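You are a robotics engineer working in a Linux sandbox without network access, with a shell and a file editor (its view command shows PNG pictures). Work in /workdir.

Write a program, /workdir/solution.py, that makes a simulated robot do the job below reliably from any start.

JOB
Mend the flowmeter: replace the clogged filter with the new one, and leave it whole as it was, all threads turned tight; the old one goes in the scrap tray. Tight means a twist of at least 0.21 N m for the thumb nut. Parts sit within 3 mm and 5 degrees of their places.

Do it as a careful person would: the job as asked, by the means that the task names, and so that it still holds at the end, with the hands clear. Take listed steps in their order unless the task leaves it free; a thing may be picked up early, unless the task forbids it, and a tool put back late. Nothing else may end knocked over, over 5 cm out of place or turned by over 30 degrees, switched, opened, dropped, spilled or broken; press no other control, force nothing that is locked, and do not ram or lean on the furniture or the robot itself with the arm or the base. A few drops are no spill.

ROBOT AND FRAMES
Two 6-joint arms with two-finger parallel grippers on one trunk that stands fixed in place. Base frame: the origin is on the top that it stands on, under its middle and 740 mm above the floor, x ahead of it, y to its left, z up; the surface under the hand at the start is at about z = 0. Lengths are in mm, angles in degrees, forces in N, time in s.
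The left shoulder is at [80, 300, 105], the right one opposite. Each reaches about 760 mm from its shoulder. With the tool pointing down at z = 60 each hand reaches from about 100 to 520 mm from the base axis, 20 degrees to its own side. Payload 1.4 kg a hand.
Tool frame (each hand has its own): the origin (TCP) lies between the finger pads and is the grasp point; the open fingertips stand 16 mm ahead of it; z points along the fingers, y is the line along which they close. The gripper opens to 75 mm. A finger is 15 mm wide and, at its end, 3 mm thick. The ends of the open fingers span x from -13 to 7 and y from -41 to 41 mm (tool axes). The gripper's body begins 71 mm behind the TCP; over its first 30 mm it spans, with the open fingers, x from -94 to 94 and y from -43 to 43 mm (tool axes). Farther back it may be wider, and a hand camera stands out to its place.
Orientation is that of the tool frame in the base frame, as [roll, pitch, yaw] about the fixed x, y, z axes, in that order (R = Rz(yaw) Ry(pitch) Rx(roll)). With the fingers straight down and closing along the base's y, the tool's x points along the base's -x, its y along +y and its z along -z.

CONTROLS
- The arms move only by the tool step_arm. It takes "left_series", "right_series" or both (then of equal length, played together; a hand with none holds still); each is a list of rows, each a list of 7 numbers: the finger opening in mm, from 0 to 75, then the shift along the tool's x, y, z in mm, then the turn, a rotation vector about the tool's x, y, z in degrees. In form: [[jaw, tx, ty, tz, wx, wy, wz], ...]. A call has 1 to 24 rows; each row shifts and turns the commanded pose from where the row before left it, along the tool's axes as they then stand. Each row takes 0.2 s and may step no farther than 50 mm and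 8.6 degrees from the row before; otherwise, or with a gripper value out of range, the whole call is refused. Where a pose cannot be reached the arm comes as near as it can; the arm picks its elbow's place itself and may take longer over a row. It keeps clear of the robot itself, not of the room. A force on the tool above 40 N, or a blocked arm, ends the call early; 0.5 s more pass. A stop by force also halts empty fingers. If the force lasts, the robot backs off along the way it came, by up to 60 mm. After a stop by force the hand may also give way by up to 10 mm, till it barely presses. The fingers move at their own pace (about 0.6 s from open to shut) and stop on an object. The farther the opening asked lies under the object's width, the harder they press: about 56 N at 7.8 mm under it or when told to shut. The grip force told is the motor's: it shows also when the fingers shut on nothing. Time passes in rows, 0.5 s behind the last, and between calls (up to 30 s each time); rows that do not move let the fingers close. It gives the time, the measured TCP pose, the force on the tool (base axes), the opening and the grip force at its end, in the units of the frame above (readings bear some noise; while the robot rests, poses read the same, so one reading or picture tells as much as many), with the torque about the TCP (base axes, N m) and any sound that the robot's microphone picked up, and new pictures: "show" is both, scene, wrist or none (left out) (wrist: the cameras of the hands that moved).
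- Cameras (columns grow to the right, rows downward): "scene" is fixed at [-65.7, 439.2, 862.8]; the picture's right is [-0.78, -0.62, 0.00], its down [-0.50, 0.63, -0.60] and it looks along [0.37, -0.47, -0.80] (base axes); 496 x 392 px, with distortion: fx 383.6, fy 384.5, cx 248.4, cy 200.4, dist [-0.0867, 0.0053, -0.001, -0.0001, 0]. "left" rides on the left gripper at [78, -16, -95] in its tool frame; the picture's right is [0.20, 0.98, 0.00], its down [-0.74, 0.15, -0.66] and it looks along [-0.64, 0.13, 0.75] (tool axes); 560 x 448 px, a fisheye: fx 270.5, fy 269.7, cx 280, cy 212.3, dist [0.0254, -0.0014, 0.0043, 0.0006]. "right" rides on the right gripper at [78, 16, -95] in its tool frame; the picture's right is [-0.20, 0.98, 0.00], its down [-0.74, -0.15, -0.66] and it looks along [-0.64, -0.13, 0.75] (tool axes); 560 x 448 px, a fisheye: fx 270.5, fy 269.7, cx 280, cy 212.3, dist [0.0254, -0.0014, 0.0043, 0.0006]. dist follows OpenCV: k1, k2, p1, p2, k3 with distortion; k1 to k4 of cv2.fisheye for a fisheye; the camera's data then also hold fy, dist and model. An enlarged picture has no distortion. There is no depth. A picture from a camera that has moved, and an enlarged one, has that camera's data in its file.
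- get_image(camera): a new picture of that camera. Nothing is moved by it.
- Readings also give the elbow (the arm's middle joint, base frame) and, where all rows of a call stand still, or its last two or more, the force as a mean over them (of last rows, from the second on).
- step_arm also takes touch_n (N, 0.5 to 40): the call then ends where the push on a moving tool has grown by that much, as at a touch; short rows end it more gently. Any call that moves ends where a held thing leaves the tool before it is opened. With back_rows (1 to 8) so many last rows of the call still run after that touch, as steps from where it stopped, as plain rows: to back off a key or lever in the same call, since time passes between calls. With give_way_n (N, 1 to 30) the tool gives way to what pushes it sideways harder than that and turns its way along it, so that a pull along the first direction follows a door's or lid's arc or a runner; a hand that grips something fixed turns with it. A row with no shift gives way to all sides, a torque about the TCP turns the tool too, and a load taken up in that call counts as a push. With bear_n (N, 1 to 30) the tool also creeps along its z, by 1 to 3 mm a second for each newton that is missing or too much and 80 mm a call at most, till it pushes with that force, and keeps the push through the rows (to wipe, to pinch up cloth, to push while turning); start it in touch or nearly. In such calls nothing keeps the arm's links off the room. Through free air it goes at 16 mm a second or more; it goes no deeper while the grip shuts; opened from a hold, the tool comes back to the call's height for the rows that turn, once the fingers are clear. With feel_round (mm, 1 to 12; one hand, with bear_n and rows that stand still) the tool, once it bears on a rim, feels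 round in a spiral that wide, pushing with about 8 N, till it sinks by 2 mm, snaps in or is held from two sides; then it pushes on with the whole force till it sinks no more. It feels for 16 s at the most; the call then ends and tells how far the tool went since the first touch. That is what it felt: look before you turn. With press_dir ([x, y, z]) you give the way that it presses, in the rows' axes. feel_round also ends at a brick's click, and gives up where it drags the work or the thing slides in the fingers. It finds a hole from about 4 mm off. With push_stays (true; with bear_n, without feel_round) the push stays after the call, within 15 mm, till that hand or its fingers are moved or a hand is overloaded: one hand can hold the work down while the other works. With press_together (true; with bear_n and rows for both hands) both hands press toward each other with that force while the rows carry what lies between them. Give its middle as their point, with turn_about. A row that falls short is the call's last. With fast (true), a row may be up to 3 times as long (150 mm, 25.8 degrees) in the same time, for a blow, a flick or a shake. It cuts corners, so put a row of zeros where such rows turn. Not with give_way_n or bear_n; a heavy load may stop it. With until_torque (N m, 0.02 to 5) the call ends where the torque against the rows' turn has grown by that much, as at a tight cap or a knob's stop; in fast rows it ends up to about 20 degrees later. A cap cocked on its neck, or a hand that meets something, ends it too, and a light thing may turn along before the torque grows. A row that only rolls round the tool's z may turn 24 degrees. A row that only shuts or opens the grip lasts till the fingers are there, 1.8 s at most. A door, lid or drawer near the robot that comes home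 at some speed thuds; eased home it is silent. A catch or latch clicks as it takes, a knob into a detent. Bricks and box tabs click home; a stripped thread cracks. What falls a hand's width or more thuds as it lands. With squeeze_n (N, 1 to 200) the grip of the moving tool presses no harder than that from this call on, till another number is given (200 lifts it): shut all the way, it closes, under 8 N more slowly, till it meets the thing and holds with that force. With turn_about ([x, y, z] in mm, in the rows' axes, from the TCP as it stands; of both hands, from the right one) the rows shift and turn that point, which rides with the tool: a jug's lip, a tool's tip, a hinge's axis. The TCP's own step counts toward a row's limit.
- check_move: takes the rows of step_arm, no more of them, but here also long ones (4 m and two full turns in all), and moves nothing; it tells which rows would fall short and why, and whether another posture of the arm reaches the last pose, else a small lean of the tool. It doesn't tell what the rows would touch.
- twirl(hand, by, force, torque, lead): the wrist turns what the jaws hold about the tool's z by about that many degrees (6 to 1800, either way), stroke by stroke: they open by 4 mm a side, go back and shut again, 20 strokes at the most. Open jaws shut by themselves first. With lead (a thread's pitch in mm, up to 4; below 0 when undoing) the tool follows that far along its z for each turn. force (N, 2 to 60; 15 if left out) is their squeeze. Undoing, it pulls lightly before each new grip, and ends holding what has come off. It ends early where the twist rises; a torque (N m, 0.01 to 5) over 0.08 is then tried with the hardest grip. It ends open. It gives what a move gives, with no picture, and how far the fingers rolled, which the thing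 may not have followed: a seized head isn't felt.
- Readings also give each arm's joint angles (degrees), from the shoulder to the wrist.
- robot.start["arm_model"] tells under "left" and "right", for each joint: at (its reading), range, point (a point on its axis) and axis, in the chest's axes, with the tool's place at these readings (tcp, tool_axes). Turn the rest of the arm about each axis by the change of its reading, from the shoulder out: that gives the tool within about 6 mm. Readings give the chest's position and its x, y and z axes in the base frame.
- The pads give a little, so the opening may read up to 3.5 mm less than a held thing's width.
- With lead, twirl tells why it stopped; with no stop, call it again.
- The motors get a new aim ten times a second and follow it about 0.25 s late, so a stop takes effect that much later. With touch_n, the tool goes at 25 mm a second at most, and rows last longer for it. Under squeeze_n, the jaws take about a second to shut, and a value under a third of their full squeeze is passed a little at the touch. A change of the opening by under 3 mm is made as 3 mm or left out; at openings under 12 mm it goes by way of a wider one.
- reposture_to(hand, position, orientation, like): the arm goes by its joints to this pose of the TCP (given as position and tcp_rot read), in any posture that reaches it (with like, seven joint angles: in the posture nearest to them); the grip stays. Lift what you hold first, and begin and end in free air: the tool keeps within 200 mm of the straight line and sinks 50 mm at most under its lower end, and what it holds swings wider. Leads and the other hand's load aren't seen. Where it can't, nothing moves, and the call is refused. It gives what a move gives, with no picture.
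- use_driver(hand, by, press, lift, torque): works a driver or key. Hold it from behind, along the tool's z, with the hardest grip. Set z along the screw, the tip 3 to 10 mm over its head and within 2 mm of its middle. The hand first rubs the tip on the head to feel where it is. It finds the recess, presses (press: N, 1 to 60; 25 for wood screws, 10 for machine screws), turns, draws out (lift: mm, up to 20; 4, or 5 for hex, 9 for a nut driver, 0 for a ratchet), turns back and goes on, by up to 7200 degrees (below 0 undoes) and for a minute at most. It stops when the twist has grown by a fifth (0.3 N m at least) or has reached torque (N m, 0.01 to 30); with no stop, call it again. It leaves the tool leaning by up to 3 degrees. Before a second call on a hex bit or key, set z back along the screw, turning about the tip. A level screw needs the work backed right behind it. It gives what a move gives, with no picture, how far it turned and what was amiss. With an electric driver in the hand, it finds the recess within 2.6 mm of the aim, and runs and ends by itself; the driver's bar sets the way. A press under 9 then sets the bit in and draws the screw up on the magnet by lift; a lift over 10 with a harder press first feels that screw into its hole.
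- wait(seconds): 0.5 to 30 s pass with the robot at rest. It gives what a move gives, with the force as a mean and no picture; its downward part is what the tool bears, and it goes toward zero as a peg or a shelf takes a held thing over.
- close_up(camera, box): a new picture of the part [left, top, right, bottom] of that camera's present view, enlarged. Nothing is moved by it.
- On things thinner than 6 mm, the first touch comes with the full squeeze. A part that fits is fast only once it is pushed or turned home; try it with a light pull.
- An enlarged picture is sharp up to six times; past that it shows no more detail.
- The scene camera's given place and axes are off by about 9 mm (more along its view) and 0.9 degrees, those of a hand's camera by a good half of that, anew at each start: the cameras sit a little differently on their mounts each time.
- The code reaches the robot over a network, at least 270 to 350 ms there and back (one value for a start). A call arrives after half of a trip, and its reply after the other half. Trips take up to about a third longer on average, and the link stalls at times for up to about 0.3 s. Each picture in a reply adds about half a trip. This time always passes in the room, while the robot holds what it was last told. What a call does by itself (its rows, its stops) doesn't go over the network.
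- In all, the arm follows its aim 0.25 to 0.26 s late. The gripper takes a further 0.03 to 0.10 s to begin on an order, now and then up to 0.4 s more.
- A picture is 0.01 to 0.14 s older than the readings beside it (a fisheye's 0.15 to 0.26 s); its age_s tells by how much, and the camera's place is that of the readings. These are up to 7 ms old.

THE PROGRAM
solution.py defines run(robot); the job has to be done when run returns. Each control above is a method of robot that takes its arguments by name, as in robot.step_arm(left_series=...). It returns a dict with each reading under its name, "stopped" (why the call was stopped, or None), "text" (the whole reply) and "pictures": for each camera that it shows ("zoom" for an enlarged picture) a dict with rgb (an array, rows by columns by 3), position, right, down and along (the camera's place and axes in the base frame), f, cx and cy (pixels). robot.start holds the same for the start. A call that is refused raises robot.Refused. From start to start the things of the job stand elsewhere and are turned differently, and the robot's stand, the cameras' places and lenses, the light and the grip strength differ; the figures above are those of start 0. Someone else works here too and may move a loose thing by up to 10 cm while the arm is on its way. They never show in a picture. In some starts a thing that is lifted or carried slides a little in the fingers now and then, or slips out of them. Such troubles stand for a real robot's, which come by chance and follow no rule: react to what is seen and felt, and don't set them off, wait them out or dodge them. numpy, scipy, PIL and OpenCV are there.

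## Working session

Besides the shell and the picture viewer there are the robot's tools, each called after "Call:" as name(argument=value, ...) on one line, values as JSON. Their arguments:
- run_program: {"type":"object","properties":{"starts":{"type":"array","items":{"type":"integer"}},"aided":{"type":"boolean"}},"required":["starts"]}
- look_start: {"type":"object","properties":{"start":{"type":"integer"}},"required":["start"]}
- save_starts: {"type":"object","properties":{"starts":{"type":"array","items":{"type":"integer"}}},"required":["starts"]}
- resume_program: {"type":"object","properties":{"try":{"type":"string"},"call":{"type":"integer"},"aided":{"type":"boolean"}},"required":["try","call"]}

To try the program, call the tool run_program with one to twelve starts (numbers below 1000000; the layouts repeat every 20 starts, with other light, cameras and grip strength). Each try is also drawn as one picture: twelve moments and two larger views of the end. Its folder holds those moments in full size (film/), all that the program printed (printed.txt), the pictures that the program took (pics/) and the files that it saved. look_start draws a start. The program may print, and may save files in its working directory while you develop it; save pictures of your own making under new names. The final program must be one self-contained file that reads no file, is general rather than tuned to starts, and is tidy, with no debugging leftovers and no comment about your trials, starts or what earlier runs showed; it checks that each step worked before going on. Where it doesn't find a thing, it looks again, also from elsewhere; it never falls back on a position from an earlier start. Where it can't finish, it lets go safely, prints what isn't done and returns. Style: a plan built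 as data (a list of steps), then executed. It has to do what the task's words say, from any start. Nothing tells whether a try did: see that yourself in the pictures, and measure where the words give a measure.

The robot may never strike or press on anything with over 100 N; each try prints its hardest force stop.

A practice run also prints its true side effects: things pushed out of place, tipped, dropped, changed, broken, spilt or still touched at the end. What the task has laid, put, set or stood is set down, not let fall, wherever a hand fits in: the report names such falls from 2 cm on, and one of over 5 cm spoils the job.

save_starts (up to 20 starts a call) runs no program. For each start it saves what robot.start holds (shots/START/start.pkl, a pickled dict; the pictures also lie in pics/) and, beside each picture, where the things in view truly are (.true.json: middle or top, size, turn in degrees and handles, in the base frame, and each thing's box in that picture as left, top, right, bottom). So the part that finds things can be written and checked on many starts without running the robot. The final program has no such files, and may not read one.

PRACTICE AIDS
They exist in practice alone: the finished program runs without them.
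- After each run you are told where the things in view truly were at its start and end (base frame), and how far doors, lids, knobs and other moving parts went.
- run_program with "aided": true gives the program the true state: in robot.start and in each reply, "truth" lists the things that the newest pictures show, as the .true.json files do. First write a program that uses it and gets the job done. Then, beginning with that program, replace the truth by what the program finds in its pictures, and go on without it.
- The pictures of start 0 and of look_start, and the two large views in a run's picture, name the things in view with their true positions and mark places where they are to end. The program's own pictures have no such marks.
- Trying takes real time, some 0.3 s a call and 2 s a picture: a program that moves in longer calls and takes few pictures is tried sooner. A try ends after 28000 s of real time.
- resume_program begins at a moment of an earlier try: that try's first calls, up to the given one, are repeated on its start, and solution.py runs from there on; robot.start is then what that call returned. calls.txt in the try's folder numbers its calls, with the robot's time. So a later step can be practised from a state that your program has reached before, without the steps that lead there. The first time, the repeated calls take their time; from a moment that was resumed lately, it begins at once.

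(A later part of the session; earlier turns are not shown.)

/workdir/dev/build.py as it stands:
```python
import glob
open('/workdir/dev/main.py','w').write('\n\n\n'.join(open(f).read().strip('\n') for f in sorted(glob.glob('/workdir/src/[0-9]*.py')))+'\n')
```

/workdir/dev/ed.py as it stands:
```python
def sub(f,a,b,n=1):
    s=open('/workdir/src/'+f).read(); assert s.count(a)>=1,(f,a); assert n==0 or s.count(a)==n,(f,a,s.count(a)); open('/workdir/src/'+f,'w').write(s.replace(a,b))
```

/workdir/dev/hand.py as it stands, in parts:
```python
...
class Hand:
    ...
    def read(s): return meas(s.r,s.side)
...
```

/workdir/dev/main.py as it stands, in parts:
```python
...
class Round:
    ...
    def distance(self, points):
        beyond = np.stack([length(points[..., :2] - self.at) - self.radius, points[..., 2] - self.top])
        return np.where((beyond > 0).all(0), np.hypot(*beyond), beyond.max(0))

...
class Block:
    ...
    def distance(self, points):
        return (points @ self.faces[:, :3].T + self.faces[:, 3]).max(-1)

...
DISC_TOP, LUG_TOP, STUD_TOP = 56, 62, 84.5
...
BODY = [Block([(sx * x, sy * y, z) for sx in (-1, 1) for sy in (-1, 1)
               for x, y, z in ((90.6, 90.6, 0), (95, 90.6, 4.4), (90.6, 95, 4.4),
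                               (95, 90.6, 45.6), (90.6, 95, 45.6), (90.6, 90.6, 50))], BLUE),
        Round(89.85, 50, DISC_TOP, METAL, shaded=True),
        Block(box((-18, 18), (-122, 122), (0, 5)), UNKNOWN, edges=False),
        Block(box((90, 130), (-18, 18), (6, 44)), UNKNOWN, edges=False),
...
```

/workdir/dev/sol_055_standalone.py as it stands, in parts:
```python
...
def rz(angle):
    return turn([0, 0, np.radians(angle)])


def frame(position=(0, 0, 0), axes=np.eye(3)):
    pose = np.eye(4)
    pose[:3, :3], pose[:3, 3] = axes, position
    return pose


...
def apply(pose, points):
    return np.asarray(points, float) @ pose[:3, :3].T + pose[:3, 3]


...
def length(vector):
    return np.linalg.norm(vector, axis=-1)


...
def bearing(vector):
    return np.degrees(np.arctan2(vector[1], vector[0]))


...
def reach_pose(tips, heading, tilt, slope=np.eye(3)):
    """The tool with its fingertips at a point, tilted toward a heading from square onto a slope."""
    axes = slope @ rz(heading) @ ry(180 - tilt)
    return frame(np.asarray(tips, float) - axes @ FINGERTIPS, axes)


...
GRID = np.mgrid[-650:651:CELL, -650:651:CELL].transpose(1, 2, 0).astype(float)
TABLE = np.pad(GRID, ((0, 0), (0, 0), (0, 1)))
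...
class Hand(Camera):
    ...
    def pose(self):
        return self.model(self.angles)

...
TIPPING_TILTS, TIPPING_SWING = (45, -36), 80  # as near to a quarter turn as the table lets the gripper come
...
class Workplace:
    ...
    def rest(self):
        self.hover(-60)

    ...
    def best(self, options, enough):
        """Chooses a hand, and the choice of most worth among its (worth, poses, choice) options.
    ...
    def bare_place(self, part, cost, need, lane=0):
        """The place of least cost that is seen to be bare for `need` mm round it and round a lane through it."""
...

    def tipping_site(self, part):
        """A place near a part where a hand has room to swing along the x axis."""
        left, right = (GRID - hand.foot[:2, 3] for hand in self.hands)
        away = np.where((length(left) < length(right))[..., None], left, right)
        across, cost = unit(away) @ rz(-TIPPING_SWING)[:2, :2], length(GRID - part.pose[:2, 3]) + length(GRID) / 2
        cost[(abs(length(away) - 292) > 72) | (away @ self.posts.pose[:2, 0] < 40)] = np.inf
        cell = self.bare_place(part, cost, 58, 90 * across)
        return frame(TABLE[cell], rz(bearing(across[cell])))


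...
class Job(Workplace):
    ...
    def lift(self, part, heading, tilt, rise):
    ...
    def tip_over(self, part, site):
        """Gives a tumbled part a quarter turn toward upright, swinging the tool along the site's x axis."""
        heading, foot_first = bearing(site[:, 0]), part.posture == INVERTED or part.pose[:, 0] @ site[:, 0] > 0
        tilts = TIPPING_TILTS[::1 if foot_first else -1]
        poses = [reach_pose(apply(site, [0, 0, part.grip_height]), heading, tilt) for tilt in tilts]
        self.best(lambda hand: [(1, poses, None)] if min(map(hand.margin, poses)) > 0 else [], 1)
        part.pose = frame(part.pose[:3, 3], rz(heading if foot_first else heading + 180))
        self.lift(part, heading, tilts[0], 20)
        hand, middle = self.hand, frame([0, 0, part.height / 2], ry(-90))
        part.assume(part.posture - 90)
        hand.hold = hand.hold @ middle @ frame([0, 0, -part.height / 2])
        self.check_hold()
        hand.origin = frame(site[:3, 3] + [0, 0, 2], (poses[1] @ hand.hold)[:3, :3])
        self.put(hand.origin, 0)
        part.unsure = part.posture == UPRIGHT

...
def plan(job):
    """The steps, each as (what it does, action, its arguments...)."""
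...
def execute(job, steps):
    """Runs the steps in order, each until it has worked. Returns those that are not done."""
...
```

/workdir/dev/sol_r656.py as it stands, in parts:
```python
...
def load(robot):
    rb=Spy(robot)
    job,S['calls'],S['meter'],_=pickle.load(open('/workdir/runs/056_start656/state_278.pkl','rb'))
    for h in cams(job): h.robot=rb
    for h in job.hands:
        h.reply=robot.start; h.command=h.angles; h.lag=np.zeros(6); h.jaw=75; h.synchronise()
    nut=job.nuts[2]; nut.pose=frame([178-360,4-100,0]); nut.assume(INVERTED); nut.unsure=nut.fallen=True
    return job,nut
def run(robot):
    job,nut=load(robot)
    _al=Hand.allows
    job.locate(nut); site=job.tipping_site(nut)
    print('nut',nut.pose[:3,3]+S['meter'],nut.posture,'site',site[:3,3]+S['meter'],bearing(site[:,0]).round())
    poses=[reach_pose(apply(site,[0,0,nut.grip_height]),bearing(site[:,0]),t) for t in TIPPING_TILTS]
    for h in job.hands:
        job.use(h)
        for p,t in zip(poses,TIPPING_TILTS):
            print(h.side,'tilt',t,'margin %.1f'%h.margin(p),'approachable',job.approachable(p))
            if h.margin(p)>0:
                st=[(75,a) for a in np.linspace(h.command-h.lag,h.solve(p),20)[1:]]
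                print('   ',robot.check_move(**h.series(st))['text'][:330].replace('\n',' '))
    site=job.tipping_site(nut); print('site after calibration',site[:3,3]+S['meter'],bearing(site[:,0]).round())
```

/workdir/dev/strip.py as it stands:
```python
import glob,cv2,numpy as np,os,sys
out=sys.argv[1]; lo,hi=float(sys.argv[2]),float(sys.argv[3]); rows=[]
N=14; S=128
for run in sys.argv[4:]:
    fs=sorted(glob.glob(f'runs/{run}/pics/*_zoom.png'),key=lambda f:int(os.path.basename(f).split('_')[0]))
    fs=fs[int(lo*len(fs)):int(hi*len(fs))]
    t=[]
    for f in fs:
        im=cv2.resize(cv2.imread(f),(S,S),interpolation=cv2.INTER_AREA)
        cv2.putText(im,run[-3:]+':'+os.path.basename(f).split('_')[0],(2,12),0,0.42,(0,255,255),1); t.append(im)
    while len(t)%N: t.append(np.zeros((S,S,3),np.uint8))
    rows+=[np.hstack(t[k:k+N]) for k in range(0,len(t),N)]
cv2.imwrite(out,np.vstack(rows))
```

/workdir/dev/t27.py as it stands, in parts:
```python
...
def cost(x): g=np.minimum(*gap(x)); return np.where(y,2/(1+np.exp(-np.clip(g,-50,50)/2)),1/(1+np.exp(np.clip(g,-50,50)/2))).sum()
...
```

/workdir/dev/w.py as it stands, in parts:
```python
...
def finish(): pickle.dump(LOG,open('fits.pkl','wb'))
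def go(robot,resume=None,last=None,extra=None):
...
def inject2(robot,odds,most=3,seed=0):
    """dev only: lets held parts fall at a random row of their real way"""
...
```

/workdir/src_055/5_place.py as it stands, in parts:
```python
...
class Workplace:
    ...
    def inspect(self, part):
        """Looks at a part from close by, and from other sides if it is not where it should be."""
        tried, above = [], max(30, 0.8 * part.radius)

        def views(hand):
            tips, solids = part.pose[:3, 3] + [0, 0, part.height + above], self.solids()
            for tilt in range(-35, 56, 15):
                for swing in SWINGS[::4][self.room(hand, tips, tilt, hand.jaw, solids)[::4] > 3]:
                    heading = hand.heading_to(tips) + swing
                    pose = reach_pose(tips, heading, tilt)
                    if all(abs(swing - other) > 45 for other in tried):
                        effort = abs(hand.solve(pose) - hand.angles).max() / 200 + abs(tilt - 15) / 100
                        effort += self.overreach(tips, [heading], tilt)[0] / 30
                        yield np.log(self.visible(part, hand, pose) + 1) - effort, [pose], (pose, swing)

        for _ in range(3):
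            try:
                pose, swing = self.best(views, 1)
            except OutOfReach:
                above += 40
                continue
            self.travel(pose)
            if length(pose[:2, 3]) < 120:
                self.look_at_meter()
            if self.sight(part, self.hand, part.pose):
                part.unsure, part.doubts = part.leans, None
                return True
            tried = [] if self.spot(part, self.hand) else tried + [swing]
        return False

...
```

```bash
cd /workdir/dev && python3 - <<'E'
from ed import sub
sub('5_place.py','''    def tipping_site(self, part):
        """A place near a part where a hand has room to swing along the x axis."""
''','''    def choose_tipping_hand(self, part, site):
        """Chooses a hand that can swing a part along a site's x axis."""
        poses = [reach_pose(apply(site, [0, 0, part.grip_height]), bearing(site[:, 0]), tilt) for tilt in TIPPING_TILTS]
        self.best(lambda hand: [(1, poses, None)] if min(map(hand.margin, poses)) > 0 else [], 1)

    def tipping_site(self, part):
        """A place near a part where a hand has room to swing along the x axis."""
''')
sub('5_place.py','''        cell = self.bare_place(part, cost, 58, 90 * across)
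        return frame(TABLE[cell], rz(bearing(across[cell])))
''','''        while True:
            cell = self.bare_place(part, cost, 58, 90 * across)
            site = frame(TABLE[cell], rz(bearing(across[cell])))
            with suppress(OutOfReach):
                self.choose_tipping_hand(part, site)
                return site
            cost[length(GRID - GRID[cell]) < 35] = np.inf
''')
sub('6_job.py','''        tilts = TIPPING_TILTS[::1 if foot_first else -1]
        poses = [reach_pose(apply(site, [0, 0, part.grip_height]), heading, tilt) for tilt in tilts]
        self.best(lambda hand: [(1, poses, None)] if min(map(hand.margin, poses)) > 0 else [], 1)
        part.pose = frame(part.pose[:3, 3], rz(heading if foot_first else heading + 180))
        self.lift(part, heading, tilts[0], 20)
''','''        before, after = TIPPING_TILTS[::1 if foot_first else -1]
        tipped = reach_pose(site[:3, 3], heading, after)
        self.choose_tipping_hand(part, site)
        part.pose = frame(part.pose[:3, 3], rz(heading if foot_first else heading + 180))
        self.lift(part, heading, before, 20)
''')
sub('6_job.py','(poses[1] @ hand.hold)[:3, :3]','(tipped @ hand.hold)[:3, :3]')
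E
cd /workdir && python3 dev/build.py && diff dev/main.py dev/sol_055_standalone.py; awk 'length>120' dev/main.py
python3 - <<'E'
s=open('/workdir/dev/sol_r656.py').read()
s=s[:s.index('def run')]+'''def run(robot):
    job,nut=load(robot)
    try: print('undone',[s[0] for s in execute(job,plan(job)[7:8])],nut.pose[:3,3]+S['meter'],nut.posture); job.rest()
    finally: finish()
'''
open('/workdir/solution.py','w').write(s)
E
```

```text
1316,1320d1315
<     def choose_tipping_hand(self, part, site):
<         """Chooses a hand that can swing a part along a site's x axis."""
<         poses = [reach_pose(apply(site, [0, 0, part.grip_height]), bearing(site[:, 0]), tilt) for tilt in TIPPING_TILTS]
<         self.best(lambda hand: [(1, poses, None)] if min(map(hand.margin, poses)) > 0 else [], 1)
< 
1327,1333c1322,1323
<         while True:
<             cell = self.bare_place(part, cost, 58, 90 * across)
<             site = frame(TABLE[cell], rz(bearing(across[cell])))
<             with suppress(OutOfReach):
<                 self.choose_tipping_hand(part, site)
<                 return site
<             cost[length(GRID - GRID[cell]) < 35] = np.inf
---
>         cell = self.bare_place(part, cost, 58, 90 * across)
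>         return frame(TABLE[cell], rz(bearing(across[cell])))
1485,1487c1475,1477
<         before, after = TIPPING_TILTS[::1 if foot_first else -1]
<         tipped = reach_pose(site[:3, 3], heading, after)
<         self.choose_tipping_hand(part, site)
---
>         tilts = TIPPING_TILTS[::1 if foot_first else -1]
>         poses = [reach_pose(apply(site, [0, 0, part.grip_height]), heading, tilt) for tilt in tilts]
>         self.best(lambda hand: [(1, poses, None)] if min(map(hand.margin, poses)) > 0 else [], 1)
1489c1479
<         self.lift(part, heading, before, 20)
---
>         self.lift(part, heading, tilts[0], 20)
1494c1484
<         hand.origin = frame(site[:3, 3] + [0, 0, 2], (tipped @ hand.hold)[:3, :3])
---
>         hand.origin = frame(site[:3, 3] + [0, 0, 2], (poses[1] @ hand.hold)[:3, :3])
```

Call:
resume_program(try="055_start656", call=457, aided=true)

```text
start 656: the program ran to its end; ended at 1220 s after 190 calls; force stops 0; side effects: none; picture: runs/058_start656/film.png
truly, at the start (base frame, mm): new filter middle [299.0, 312.0, 14.0], turned -57.0 degrees; flow straightener middle [360.0, 100.0, 91.0], turned -90.0 degrees; inlet nozzle middle [377.0, 100.0, 93.0], turned -90.0 degrees; thumb nut middle [428.0, 100.0, 70.0], turned -90.0 degrees; thumb nut middle [326.0, 159.0, 70.0], turned -90.0 degrees; thumb nut middle [326.0, 41.0, 70.0], turned -90.0 degrees; scrap top [360.0, -210.0, 4.0], turned -88.0 degrees; scrap tray middle [360.0, -210.0, 20.0], turned -88.0 degrees; notebook middle [640.0, -430.0, 7.0], turned -104.0 degrees; leaflet middle [637.0, 97.0, 133.0], turned -82.0 degrees; calculator middle [690.0, -240.0, 10.0], turned -84.0 degrees; carton middle [680.0, 570.0, 40.0], turned -85.0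 degrees
truly, at the end (base frame, mm): new filter middle [299.0, 312.0, 14.0], turned -57.0 degrees; flow straightener middle [360.0, 100.0, 91.0], turned -90.0 degrees; inlet nozzle middle [377.0, 100.0, 93.0], turned -90.0 degrees; thumb nut middle [393.0, 161.0, 64.0], turned -161.0 degrees; thumb nut middle [292.0, 99.0, 64.0], turned 102.0 degrees; thumb nut middle [393.0, 42.0, 64.0], turned -148.0 degrees; scrap top [360.0, -210.0, 4.0], turned -88.0 degrees; scrap tray middle [360.0, -210.0, 20.0], turned -88.0 degrees
undone [] [392.8  42.1  56.1] 0
```

```bash
cd /workdir && cp dev/main.py dev/sol_058_standalone.py
grep "tipping_site\|tip_over\|EXC\|allows no" runs/058_start656/trace.txt | cut -c1-120 | head -20; python3 dev/strip.py view/s1.png 0 1 058_start656; python3 -c "
import cv2; im=cv2.imread('/workdir/view/s1.png'); cv2.imwrite('/workdir/view/s1.png',im[-256:])"; cat dev/sol_inject2.py
cat > solution.py <<'E'
import sys; sys.path.insert(0,'/workdir/dev')
from w import *
import w
w.finish=lambda:None
def run(robot):
    inject2(robot,{'nut':0.4,'straightener':0.6,'filter':0.4},most=4,seed=11)
    go(robot)
E
```

```text
 989.1   allows no
 989.1   EXC best OutOfReach('neither hand can get there')
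1006.0   allows no
1006.0   EXC best OutOfReach('neither hand can get there')
1015.1   tipping_site [  5. 315.   0.] 100.0
1065.4   tip_over thumb nut 3
1111.6   tip_over thumb nut 3
import sys; sys.path.insert(0,'/workdir/dev')
from w import *
def run(robot):
    inject2(robot,dict(nut=.35,filter=.35,straightener=.35,nozzle=.35),4); go(robot)
```

View /workdir/view/s1.png

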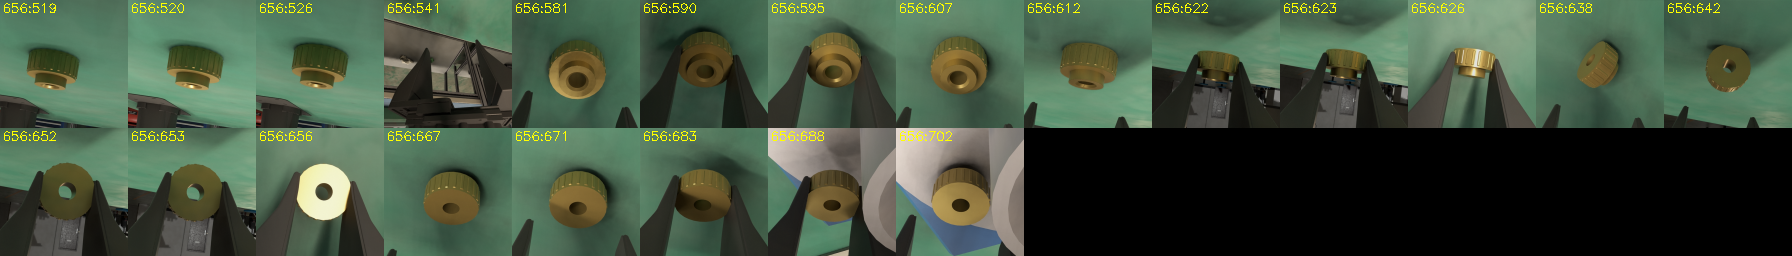

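Call:
run_program(starts=[760,762,765,767,769,771,773,776,778,779], aided=true)

```text
start 760: the program ran to its end; ended at 1480 s after 714 calls; force stops 0; side effects: none; picture: runs/059_start760/film.png
truly, at the start (base frame, mm): new filter middle [159.0, 197.0, 14.0], turned -121.0 degrees; flow straightener middle [310.0, 50.0, 91.0], turned -90.0 degrees; inlet nozzle middle [327.0, 50.0, 93.0], turned -90.0 degrees; thumb nut middle [378.0, 50.0, 70.0], turned -90.0 degrees; thumb nut middle [276.0, 109.0, 70.0], turned -90.0 degrees; thumb nut middle [276.0, -9.0, 70.0], turned -90.0 degrees; scrap top [337.0, -289.0, 4.0], turned -111.0 degrees; scrap tray middle [337.0, -289.0, 20.0], turned -111.0 degrees; calculator middle [640.0, -290.0, 10.0], turned -84.0 degrees; notebook middle [590.0, -480.0, 7.0], turned -104.0 degrees; carton middle [630.0, 520.0, 40.0], turned -85.0 degrees; leaflet middle [637.0, 52.0, 133.0], turned -91.0 degrees
truly, at the end (base frame, mm): new filter middle [159.0, 197.0, 14.0], turned -121.0 degrees; flow straightener middle [267.0, 79.0, 80.0], turned -121.0 degrees; inlet nozzle middle [324.0, 291.0, 37.0], turned -52.0 degrees; thumb nut middle [344.0, 110.0, 64.0], turned 29.0 degrees; thumb nut middle [241.0, 50.0, 64.0], turned 115.0 degrees; thumb nut middle [344.0, -8.0, 64.0], turned 73.0 degrees; clogged filter middle [327.0, 67.0, 70.0], turned -65.0 degrees; scrap top [337.0, -289.0, 4.0], turned -111.0 degrees; scrap tray middle [337.0, -289.0, 20.0], turned -111.0 degrees; notebook middle [590.0, -480.0, 7.0], turned -104.0 degrees
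Trouble: the flow straightener slipped from the fingers
Trouble: the flow straightener slipped from the fingers
Trouble: the flow straightener slipped from the fingers
Trouble: neither hand can take the flow straightener to its goal
Trouble: neither hand can take the flow straightener to its goal
Trouble: neither hand can take the flow straightener to its goal
NOT DONE take off the flow straightener

start 762: the program ran to its end; ended at 1805 s after 1031 calls; force stops 0; side effects: none; picture: runs/059_start762/film.png
truly, at the start (base frame, mm): new filter middle [211.0, 176.0, 14.0], turned 159.0 degrees; flow straightener middle [360.0, 100.0, 91.0], turned -90.0 degrees; inlet nozzle middle [377.0, 100.0, 93.0], turned -90.0 degrees; thumb nut middle [428.0, 100.0, 70.0], turned -90.0 degrees; thumb nut middle [326.0, 159.0, 70.0], turned -90.0 degrees; thumb nut middle [326.0, 41.0, 70.0], turned -90.0 degrees; scrap top [321.0, -175.0, 4.0], turned -78.0 degrees; scrap tray middle [321.0, -175.0, 20.0], turned -78.0 degrees; leaflet middle [641.0, 191.0, 133.0], turned -87.0 degrees; notebook middle [640.0, -430.0, 7.0], turned -104.0 degrees; calculator middle [690.0, -240.0, 10.0], turned -84.0 degrees; carton middle [680.0, 570.0, 40.0], turned -85.0 degrees
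truly, at the end (base frame, mm): flow straightener middle [359.0, 99.0, 91.0], turned -79.0 degrees; inlet nozzle middle [376.0, 100.0, 93.0], turned -90.0 degrees; thumb nut middle [326.0, 159.0, 70.0], turned -146.0 degrees; thumb nut middle [326.0, 41.0, 70.0], turned 92.0 degrees; clogged filter middle [321.0, -176.0, 18.0], turned -116.0 degrees; scrap top [321.0, -175.0, 4.0], turned -78.0 degrees; scrap tray middle [321.0, -175.0, 20.0], turned -78.0 degrees
Trouble: the new filter slipped from the fingers
Trouble: the new filter slipped from the fingers
Trouble: the flow straightener slipped from the fingers
done t=1805

start 765: the program ran to its end; ended at 2122 s after 1250 calls; force stops 0; side effects: none; picture: runs/059_start765/film.png
truly, at the start (base frame, mm): new filter middle [320.0, 380.0, 14.0], turned -163.0 degrees; flow straightener middle [260.0, 150.0, 91.0], turned -90.0 degrees; inlet nozzle middle [277.0, 150.0, 93.0], turned -90.0 degrees; thumb nut middle [328.0, 150.0, 70.0], turned -90.0 degrees; thumb nut middle [226.0, 209.0, 70.0], turned -90.0 degrees; thumb nut middle [226.0, 91.0, 70.0], turned -90.0 degrees; scrap top [168.0, -100.0, 4.0], turned -113.0 degrees; notebook middle [540.0, -380.0, 7.0], turned -104.0 degrees; leaflet middle [536.0, 126.0, 133.0], turned -92.0 degrees; calculator middle [590.0, -190.0, 10.0], turned -84.0 degrees; scrap tray middle [168.0, -100.0, 20.0], turned -113.0 degrees; carton middle [580.0, 620.0, 40.0], turned -85.0 degrees
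truly, at the end (base frame, mm): flow straightener middle [260.0, 150.0, 91.0], turned -89.0 degrees; inlet nozzle middle [277.0, 150.0, 93.0], turned -90.0 degrees; thumb nut middle [328.0, 150.0, 70.0], turned 70.0 degrees; thumb nut middle [226.0, 209.0, 70.0], turned -28.0 degrees; thumb nut middle [226.0, 91.0, 70.0], turned 160.0 degrees; clogged filter middle [168.0, -100.0, 18.0], turned -129.0 degrees; scrap top [168.0, -100.0, 4.0], turned -113.0 degrees; notebook middle [540.0, -380.0, 7.0], turned -104.0 degrees; scrap tray middle [168.0, -100.0, 20.0], turned -113.0 degrees
Trouble: the thumb nut 1 slipped from the fingers
Trouble: the thumb nut 2 slipped from the fingers
Trouble: the thumb nut 2 slipped from the fingers
Trouble: the thumb nut 3 slipped from the fingers
done t=2122

start 767: the program ran to its end; ended at 2398 s after 1316 calls; force stops 0; side effects: none; picture: runs/059_start767/film.png
truly, at the start (base frame, mm): new filter middle [173.0, 243.0, 14.0], turned -163.0 degrees; flow straightener middle [360.0, 0.0, 91.0], turned -90.0 degrees; inlet nozzle middle [377.0, 0.0, 93.0], turned -90.0 degrees; thumb nut middle [428.0, 0.0, 70.0], turned -90.0 degrees; thumb nut middle [326.0, 59.0, 70.0], turned -90.0 degrees; thumb nut middle [326.0, -59.0, 70.0], turned -90.0 degrees; scrap top [322.0, -293.0, 4.0], turned -85.0 degrees; scrap tray middle [322.0, -293.0, 20.0], turned -85.0 degrees; leaflet middle [630.0, 101.0, 133.0], turned -72.0 degrees; calculator middle [690.0, -340.0, 10.0], turned -84.0 degrees; carton middle [680.0, 470.0, 40.0], turned -85.0 degrees; notebook middle [640.0, -530.0, 7.0], turned -104.0 degrees
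truly, at the end (base frame, mm): flow straightener middle [361.0, 0.0, 91.0], turned -89.0 degrees; inlet nozzle middle [378.0, 0.0, 93.0], turned -90.0 degrees; thumb nut middle [428.0, 0.0, 70.0], turned 180.0 degrees; thumb nut middle [326.0, 59.0, 70.0], turned 179.0 degrees; thumb nut middle [326.0, -59.0, 70.0], turned -104.0 degrees; clogged filter middle [322.0, -294.0, 18.0], turned -136.0 degrees; scrap top [322.0, -293.0, 4.0], turned -85.0 degrees; scrap tray middle [322.0, -293.0, 20.0], turned -85.0 degrees
Trouble: the thumb nut 1 slipped from the fingers
Trouble: the thumb nut 1 slipped from the fingers
Trouble: the thumb nut 1 slipped from the fingers
Trouble: the thumb nut 2 slipped from the fingers
done t=2398

start 769: the program ran to its end; ended at 2225 s after 1190 calls; force stops 0; side effects: none; picture: runs/059_start769/film.png
truly, at the start (base frame, mm): new filter middle [215.0, 125.0, 14.0], turned 53.0 degrees; flow straightener middle [360.0, 0.0, 91.0], turned -90.0 degrees; inlet nozzle middle [377.0, 0.0, 93.0], turned -90.0 degrees; thumb nut middle [428.0, 0.0, 70.0], turned -90.0 degrees; thumb nut middle [326.0, 59.0, 70.0], turned -90.0 degrees; thumb nut middle [326.0, -59.0, 70.0], turned -90.0 degrees; scrap top [347.0, -224.0, 4.0], turned -97.0 degrees; scrap tray middle [347.0, -224.0, 20.0], turned -97.0 degrees; calculator middle [690.0, -340.0, 10.0], turned -84.0 degrees; carton middle [680.0, 470.0, 40.0], turned -85.0 degrees; leaflet middle [642.0, -33.0, 133.0], turned -93.0 degrees; notebook middle [640.0, -530.0, 7.0], turned -104.0 degrees
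truly, at the end (base frame, mm): flow straightener middle [359.0, 0.0, 91.0], turned -81.0 degrees; inlet nozzle middle [376.0, 1.0, 93.0], turned -90.0 degrees; thumb nut middle [428.0, 0.0, 70.0], turned 30.0 degrees; thumb nut middle [326.0, 59.0, 70.0], turned -41.0 degrees; thumb nut middle [326.0, -59.0, 70.0], turned -100.0 degrees; clogged filter middle [347.0, -225.0, 18.0], turned -140.0 degrees; scrap top [347.0, -224.0, 4.0], turned -97.0 degrees; scrap tray middle [347.0, -224.0, 20.0], turned -97.0 degrees
Trouble: the thumb nut 2 slipped from the fingers
Trouble: the flow straightener slipped from the fingers
Trouble: the clogged filter slipped from the fingers
Trouble: the flow straightener slipped from the fingers
done t=2225

start 771: the program ran to its end; ended at 2247 s after 1317 calls; force stops 0; side effects: none; picture: runs/059_start771/film.png
truly, at the start (base frame, mm): new filter middle [194.0, 522.0, 14.0], turned 78.0 degrees; flow straightener middle [259.0, 250.0, 91.0], turned -89.0 degrees; inlet nozzle middle [276.0, 250.0, 93.0], turned -90.0 degrees; thumb nut middle [328.0, 250.0, 70.0], turned -90.0 degrees; thumb nut middle [226.0, 309.0, 70.0], turned -90.0 degrees; thumb nut middle [226.0, 191.0, 70.0], turned -90.0 degrees; scrap top [171.0, -30.0, 4.0], turned -126.0 degrees; leaflet middle [505.0, 349.0, 133.0], turned -98.0 degrees; notebook middle [540.0, -280.0, 7.0], turned -104.0 degrees; calculator middle [590.0, -90.0, 10.0], turned -84.0 degrees; scrap tray middle [171.0, -30.0, 20.0], turned -126.0 degrees
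truly, at the end (base frame, mm): flow straightener middle [260.0, 249.0, 91.0], turned -89.0 degrees; inlet nozzle middle [277.0, 249.0, 93.0], turned -90.0 degrees; thumb nut middle [226.0, 309.0, 70.0], turned 164.0 degrees; thumb nut middle [226.0, 191.0, 70.0], turned -1.0 degrees; clogged filter middle [175.0, -38.0, 18.0], turned -147.0 degrees; scrap top [171.0, -30.0, 4.0], turned -126.0 degrees; leaflet middle [505.0, 349.0, 133.0], turned -98.0 degrees
Trouble: the thumb nut 1 slipped from the fingers
Trouble: the thumb nut 1 slipped from the fingers
Trouble: the thumb nut 1 slipped from the fingers
Trouble: the thumb nut 1 does not come off
Trouble: the thumb nut 1 slipped from the fingers
done t=2247

start 773: the program ran to its end; ended at 2578 s after 1362 calls; force stops 0; side effects: none; picture: runs/059_start773/film.png
truly, at the start (base frame, mm): new filter middle [229.0, 167.0, 14.0], turned 123.0 degrees; flow straightener middle [360.0, 0.0, 91.0], turned -90.0 degrees; inlet nozzle middle [377.0, 0.0, 93.0], turned -90.0 degrees; thumb nut middle [428.0, 0.0, 70.0], turned -90.0 degrees; thumb nut middle [326.0, 59.0, 70.0], turned -90.0 degrees; scrap top [398.0, -270.0, 4.0], turned -94.0 degrees; scrap tray middle [398.0, -270.0, 20.0], turned -94.0 degrees; calculator middle [690.0, -340.0, 10.0], turned -84.0 degrees; carton middle [680.0, 470.0, 40.0], turned -85.0 degrees; leaflet middle [667.0, 78.0, 133.0], turned -88.0 degrees; notebook middle [640.0, -530.0, 7.0], turned -104.0 degrees
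truly, at the end (base frame, mm): flow straightener middle [360.0, -1.0, 91.0], turned -52.0 degrees; inlet nozzle middle [377.0, -1.0, 93.0], turned -90.0 degrees; thumb nut middle [428.0, 0.0, 70.0], turned 119.0 degrees; thumb nut middle [326.0, 59.0, 70.0], turned -35.0 degrees; thumb nut middle [326.0, -59.0, 70.0], turned -167.0 degrees; clogged filter middle [397.0, -271.0, 18.0], turned -127.0 degrees; scrap top [398.0, -270.0, 4.0], turned -94.0 degrees; scrap tray middle [398.0, -270.0, 20.0], turned -94.0 degrees
Trouble: the thumb nut 2 slipped from the fingers
Trouble: the thumb nut 3 slipped from the fingers
Trouble: the flow straightener slipped from the fingers
Trouble: the new filter slipped from the fingers
done t=2578

start 776: the program ran to its end; ended at 2075 s after 1083 calls; force stops 0; side effects: none; picture: runs/059_start776/film.png
truly, at the start (base frame, mm): new filter middle [299.0, 312.0, 14.0], turned -57.0 degrees; flow straightener middle [360.0, 100.0, 91.0], turned -90.0 degrees; inlet nozzle middle [377.0, 100.0, 93.0], turned -90.0 degrees; thumb nut middle [428.0, 100.0, 70.0], turned -90.0 degrees; thumb nut middle [326.0, 159.0, 70.0], turned -90.0 degrees; thumb nut middle [326.0, 41.0, 70.0], turned -90.0 degrees; scrap top [360.0, -210.0, 4.0], turned -88.0 degrees; scrap tray middle [360.0, -210.0, 20.0], turned -88.0 degrees; notebook middle [640.0, -430.0, 7.0], turned -104.0 degrees; leaflet middle [637.0, 97.0, 133.0], turned -82.0 degrees; calculator middle [690.0, -240.0, 10.0], turned -84.0 degrees; carton middle [680.0, 570.0, 40.0], turned -85.0 degrees
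truly, at the end (base frame, mm): flow straightener middle [361.0, 100.0, 91.0], turned -90.0 degrees; inlet nozzle middle [377.0, 99.0, 93.0], turned -90.0 degrees; thumb nut middle [428.0, 100.0, 70.0], turned 3.0 degrees; thumb nut middle [326.0, 159.0, 70.0], turned 4.0 degrees; thumb nut middle [326.0, 41.0, 70.0], turned 142.0 degrees; clogged filter middle [361.0, -211.0, 18.0], turned -126.0 degrees; scrap top [360.0, -210.0, 4.0], turned -88.0 degrees; scrap tray middle [360.0, -210.0, 20.0], turned -88.0 degrees
Trouble: the thumb nut 1 slipped from the fingers
Trouble: the thumb nut 1 slipped from the fingers
Trouble: the thumb nut 1 slipped from the fingers
Trouble: the thumb nut 2 slipped from the fingers
done t=2074

start 778: the program ran to its end; ended at 1887 s after 1062 calls; force stops 0; side effects: none; picture: runs/059_start778/film.png
truly, at the start (base frame, mm): new filter middle [235.0, 279.0, 14.0], turned -5.0 degrees; flow straightener middle [310.0, 100.0, 91.0], turned -90.0 degrees; inlet nozzle middle [327.0, 100.0, 93.0], turned -90.0 degrees; thumb nut middle [378.0, 100.0, 70.0], turned -90.0 degrees; thumb nut middle [276.0, 159.0, 70.0], turned -90.0 degrees; thumb nut middle [276.0, 41.0, 70.0], turned -90.0 degrees; scrap top [305.0, -205.0, 4.0], turned -95.0 degrees; scrap tray middle [305.0, -205.0, 20.0], turned -95.0 degrees; leaflet middle [560.0, 126.0, 133.0], turned -76.0 degrees; notebook middle [590.0, -430.0, 7.0], turned -104.0 degrees; calculator middle [640.0, -240.0, 10.0], turned -84.0 degrees; carton middle [630.0, 570.0, 40.0], turned -85.0 degrees
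truly, at the end (base frame, mm): flow straightener middle [310.0, 99.0, 91.0], turned -83.0 degrees; inlet nozzle middle [327.0, 99.0, 93.0], turned -90.0 degrees; thumb nut middle [378.0, 100.0, 70.0], turned 111.0 degrees; thumb nut middle [276.0, 159.0, 70.0], turned 44.0 degrees; thumb nut middle [276.0, 41.0, 70.0], turned 165.0 degrees; clogged filter middle [308.0, -207.0, 18.0], turned -120.0 degrees; scrap top [305.0, -205.0, 4.0], turned -95.0 degrees; scrap tray middle [305.0, -205.0, 20.0], turned -95.0 degrees
Trouble: the clogged filter slipped from the fingers
Trouble: the flow straightener slipped from the fingers
Trouble: the inlet nozzle is no longer where it was
Trouble: the thumb nut 1 slipped from the fingers
done t=1887

start 779: the program ran to its end; ended at 2263 s after 1152 calls; force stops 1, the hardest at 40 N; side effects: none; picture: runs/059_start779/film.png
truly, at the start (base frame, mm): new filter middle [286.0, 503.0, 14.0], turned -43.0 degrees; flow straightener middle [360.0, 250.0, 91.0], turned -90.0 degrees; inlet nozzle middle [377.0, 250.0, 93.0], turned -90.0 degrees; thumb nut middle [428.0, 250.0, 70.0], turned -90.0 degrees; thumb nut middle [326.0, 309.0, 70.0], turned -90.0 degrees; thumb nut middle [326.0, 191.0, 70.0], turned -90.0 degrees; scrap top [313.0, 31.0, 4.0], turned -106.0 degrees; leaflet middle [609.0, 302.0, 133.0], turned -81.0 degrees; notebook middle [640.0, -280.0, 7.0], turned -104.0 degrees; scrap tray middle [313.0, 31.0, 20.0], turned -106.0 degrees; calculator middle [690.0, -90.0, 10.0], turned -84.0 degrees
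truly, at the end (base frame, mm): flow straightener middle [359.0, 250.0, 91.0], turned -138.0 degrees; inlet nozzle middle [376.0, 251.0, 93.0], turned -90.0 degrees; thumb nut middle [428.0, 250.0, 70.0], turned 89.0 degrees; thumb nut middle [326.0, 309.0, 70.0], turned 114.0 degrees; thumb nut middle [326.0, 191.0, 70.0], turned 65.0 degrees; clogged filter middle [312.0, 32.0, 18.0], turned -126.0 degrees; scrap top [313.0, 31.0, 4.0], turned -106.0 degrees
Trouble: the thumb nut 1 slipped from the fingers
Trouble: the thumb nut 1 slipped from the fingers
Trouble: the thumb nut 3 slipped from the fingers
Trouble: the flow straightener slipped from the fingers
Trouble: the left arm was stopped: stopped in row 3 (left hand): the force on the tool passed its limit at 40 N (the readings are from after the stop); the commanded pose is now the measured one
done t=2262
```

```bash
cd /workdir && cp dev/main.py solution.py
grep -n "INJECTED\|EXC take\|  sight flow\|EXC locate" runs/059_start760/trace.txt | cut -c1-190 | tail -22; echo ------; grep -n -B14 "force on the tool passed" runs/059_start779/trace.txt | cut -c1-200 | head -24; python3 dev/strip.py view/s1.png 0.5 1 059_start760; python3 -c "
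import cv2; im=cv2.imread('/workdir/view/s1.png'); cv2.imwrite('/workdir/view/s1.png',im[-512:])"
```

```text
441:1188.5   !! INJECTED DROP flow straightener [-41.8  27.2  78.2] lean 0 row 0 of 2
454:1200.9    sight flow straightener left True #1313 share 0.98 n 130 P90 [-43.3  28.9  55.8] -31.5 err[-0.3 -0.1 -0.2] yaw -31.0 tilt 90
462:1223.7   sight flow straightener left True #1315 share 0.82 n 140 P90 [-43.9  28.7  55.8] -31.7 err[-0.9 -0.3 -0.2] yaw -31.0 tilt 90
465:1223.7   EXC take OutOfReach('neither hand can get there')
481:1302.6   EXC take OutOfReach('neither hand can get there')
486:1311.3   EXC take OutOfReach('neither hand can get there')
489:1311.3   EXC take OutOfReach('neither hand can get there')
495:1326.8   EXC take OutOfReach('neither hand can get there')
506:1350.2   sight flow straightener right True #1317 share 0.80 n 122 P90 [-43.6  28.8  56.1] -31.1 err[-0.6 -0.2  0.1] yaw -31.0 tilt 90
509:1350.2   EXC take OutOfReach('neither hand can get there')
515:1369.9   EXC take OutOfReach('neither hand can get there')
518:1369.9   EXC take OutOfReach('neither hand can get there')
523:1381.2   EXC take OutOfReach('neither hand can get there')
526:1381.2   EXC take OutOfReach('neither hand can get there')
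532:1396.4   EXC take OutOfReach('neither hand can get there')
543:1419.3   sight flow straightener right True #1319 share 0.80 n 121 P90 [-43.8  28.7  55.9] -31.1 err[-0.8 -0.3 -0.1] yaw -31.0 tilt 90
546:1419.3   EXC take OutOfReach('neither hand can get there')
552:1439.3   EXC take OutOfReach('neither hand can get there')
555:1439.3   EXC take OutOfReach('neither hand can get there')
560:1451.4   EXC take OutOfReach('neither hand can get there')
563:1451.4   EXC take OutOfReach('neither hand can get there')
569:1467.0   EXC take OutOfReach('neither hand can get there')
------
479-1060.6   slide [ -0.5   0.2 103.6] off [ 0.1  0.3 -1.5] F [1.9, -0.6, 0.1]
480-1060.6  put
481-1062.1   check_hold True #258 share 0.92 n 303 [-0.2  0.3 90.6] lean 0.6 yaw 0.2 hold [ 4.2  0.3 27.1] err[-0.2  1.1 -0.4] yaw 0.0 tilt 0
482-1062.1   !! INJECTED DROP flow straightener [10.2 88.7 88.7] lean 0 row 3 of 12
483-1066.6   EXC grip Lost('the flow straightener slipped from the fingers')
484-1066.6   EXC move Lost('the flow straightener slipped from the fingers')
485-1066.6   EXC travel Lost('the flow straightener slipped from the fingers')
486-1066.6   EXC put Lost('the flow straightener slipped from the fingers')
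487-1066.6  recover
488-1069.1   synchronise [ 0.1  0.1 -0.   0.1  0.1  0.1]
489-1070.6   grip (75,) 75.0 0.0
490-1070.6   locate flow straightener
491-1070.6    use
492-1070.6    best left [0]
493:1073.1    !! step_arm stopped in row 3 (left hand): the force on the tool passed its limit at 40 N (the readings are from after the stop); the commanded pose is now the measured one ["left joints 
494:1073.1    EXC move Failed('the left arm was stopped: stopped in row 3 (left hand): the force on the tool passed its limit at 40 N (the readings are from after the stop); the commanded pose is now 
495:1073.1    EXC travel Failed('the left arm was stopped: stopped in row 3 (left hand): the force on the tool passed its limit at 40 N (the readings are from after the stop); the commanded pose is no
496:1073.1    EXC locate Failed('the left arm was stopped: stopped in row 3 (left hand): the force on the tool passed its limit at 40 N (the readings are from after the stop); the commanded pose is no
497:1073.1   EXC recover Failed('the left arm was stopped: stopped in row 3 (left hand): the force on the tool passed its limit at 40 N (the readings are from after the stop); the commanded pose is no
```

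View /workdir/view/s1.png

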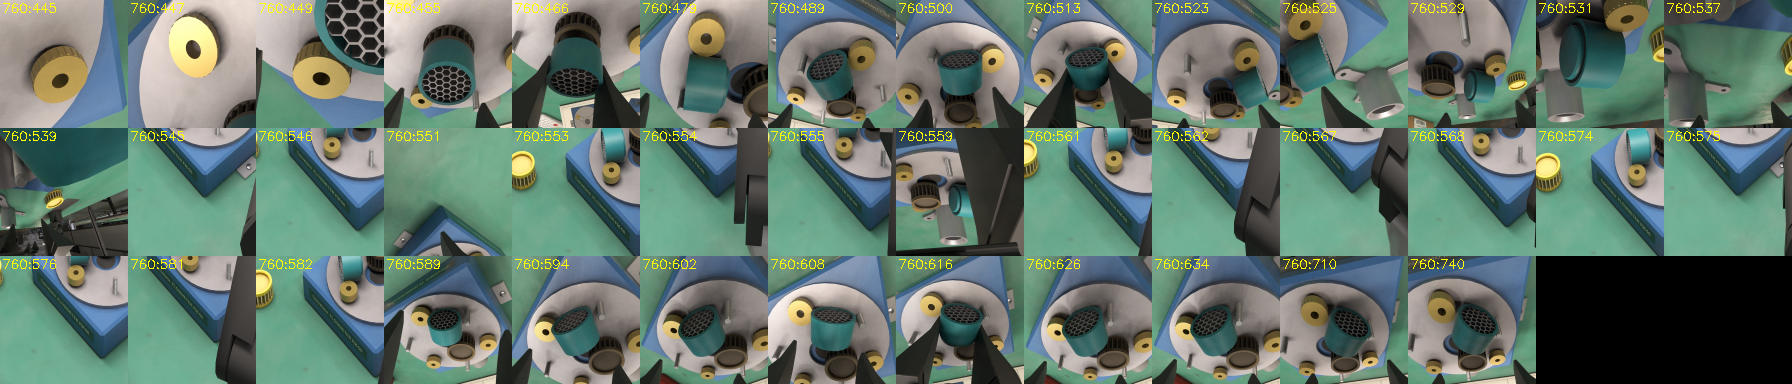

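```bash
cd /workdir && sed -n '493p' runs/059_start779/trace.txt | cut -c170-700; sed -n '476,479p;498,512p' runs/059_start779/trace.txt | cut -c1-170; grep -n " 10[67][0-9]\.[0-9] s" runs/059_start779/calls.txt | tr '\n' ';'; ls runs/059_start779/film
```

```text
measured one ["left joints allow a turn about the tool's z of: [120.0, -120.0]", 'stops so far: 1, the hardest at 40 N', 'stopped in row 3 (left hand): the force on the tool passed its limit at 40 N (the readings are from after the stop); the commanded pose is now the measured one']
1056.7   grip (0, 20) 46.6 16.2
1058.2   slide [-0.5  0.2 96.5] off [ 0.5 -0.2 -1.6] F [-3.1, -0.4, -1.7]
1059.3   slide [ -0.5   0.2 100. ] off [-0.5 -0.7 -1.8] F [-2.9, 0.3, -2.1]
1060.6   slide [ -0.5   0.2 103.6] off [ 0.1  0.3 -1.5] F [1.9, -0.6, 0.1]
1073.1  recover
1075.8   synchronise [ 0.   0.1 -0.2  0.1 -0.  -0. ]
1076.8   grip (75,) 75.0 0.1
1080.6  travel left [-182.3  251.9  170.4] off [ 0.  -0.4 -0.9] lag [-0.   0.1 -0.3  0.2 -0.1 -0.1]
1080.6  free_spot [ 20. 205.   0.] 0.0
1080.6  locate flow straightener
1080.6   use
1080.6   best left [-40]
1086.2   travel left [ 12.6 115.7  69. ] off [ 0.3  0.6 22.5] lag [-0.2  1.4  0.8 -1.1 -0.3  0.1]
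1087.7   look_at_meter True #259 share 0.90 n 128 [-0.4  0.2 -0.   0.1  0.  -0.1]
1087.7   sight flow straightener left False #302 share 0.21 n 34 P0
1087.7   spot flow straightener
1087.7    sight flow straightener left False #345 share 0.25 n 14 P0
1087.7   use
1087.7   best left [-100]
541:541 1060.6 s step_arm;542:542 1062.1 s wait;543:543 1062.4 s close_up;544:544 1065.1 s step_arm;545:545 1066.6 s step_arm;546:546 1068.0 s step_arm;547:547 1069.1 s reposture_to;548:548 1070.6 s step_arm;549:549 1073.1 s step_arm;550:550 1074.7 s step_arm;551:551 1075.8 s reposture_to;552:552 1076.8 s step_arm;553:553 1077.4 s check_move;00_0s.png
01_67s.png
02_122s.png
03_247s.png
04_489s.png
05_752s.png
06_929s.png
07_1139s.png
08_1408s.png
09_1829s.png
10_2028s.png
11_2263s.png
```

```bash
cd /workdir && sed -n '512,560p' runs/059_start779/trace.txt | grep "True #\|travel" | cut -c1-190 | head -8; ls runs/059_start779/pics/*.png | sed 's/.*\///' | sort -n | awk -F_ '$1>=570 && $1<=625' | tr '\n' ' '
```

```text
1110.7   travel left [ 12.6 115.7  69. ] off [ 1.2  4.5 -7.4] lag [-0.1  0.9  0.6 -0.5  0.5 -0. ]
1112.2    sight flow straightener left True #474 share 0.67 n 30 P90 [ -44.  -181.1    3.8] -128.4 err[ -29.  -276.1  -51.2] yaw -30.0 tilt 73
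1142.8   travel left [ -44.  -181.1   82. ] off [ 0.8 -3.3  1.1] lag [-0.1  0.2 -0.  -0.   0.2 -0.1]
1164.6   travel left [-182.3  252.   170.4] off [1.6 3.  0.9] lag [-0.2 -0.2  0.3  0.1 -0.2 -0.3]
1164.6    sight flow straightener scene True #646 share 0.84 n 81 P90 [-380.7  476.5    2.5] 45.5 err[ 1.3 -0.5  2.5] yaw 224.0 tilt 90
1188.8   travel left [-380.7  476.5   78. ] off [-0.2 -2.5  4.1] lag [-0.2  0.1  0.3 -0.2 -0.1 -0.2]
1190.4   sight flow straightener left True #689 share 0.77 n 133 P90 [-381.3  478.1    1. ] -135.4 err[0.7 1.1 1. ] yaw 224.0 tilt 90
1210.9   travel left [ -45.9 -220.1  121.1] off [-0.9 -1.  -1.8] lag [-0.2  0.3 -0.3  0.2 -0.1 -0.1]
570_scene.png 574_left.png 575_zoom.png 576_left.png 577_zoom.png 578_left.png 579_zoom.png 580_left.png 581_zoom.png 585_left.png 586_zoom.png 597_zoom.png 610_scene.png 614_left.png 615_zoom.png 616_left.png 617_zoom.png 620_zoom.png 621_left.png 622_zoom.png 623_zoom.png 
```

```bash
cd /workdir/dev && python3 - <<'E'
from ed import sub
sub('5_place.py','''        tried, above = [], max(30, 0.8 * part.radius)
''','''        tried, above = [], max(30, 0.8 * part.radius)
        if part.unsure and BODY[0].distance(part.pose[:3, 3]) < 50:
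            above += max(DISC_TOP - part.pose[2, 3], 0)  # it may have stayed on top of the meter
''')
E
cd /workdir && python3 dev/build.py && diff dev/main.py dev/sol_058_standalone.py; cp dev/main.py dev/sol_060_standalone.py
cat > solution.py <<'E'
import sys; sys.path.insert(0,'/workdir/dev')
from w import *
import w
w.finish=lambda:None
def run(robot):
    inject2(robot,{'nut':0.3,'straightener':0.6,'filter':0.5},most=4,seed=11)
    go(robot)
E
```

```text
1208,1209d1207
<         if part.unsure and BODY[0].distance(part.pose[:3, 3]) < 50:
<             above += max(DISC_TOP - part.pose[2, 3], 0)  # it may have stayed on top of the meter
```

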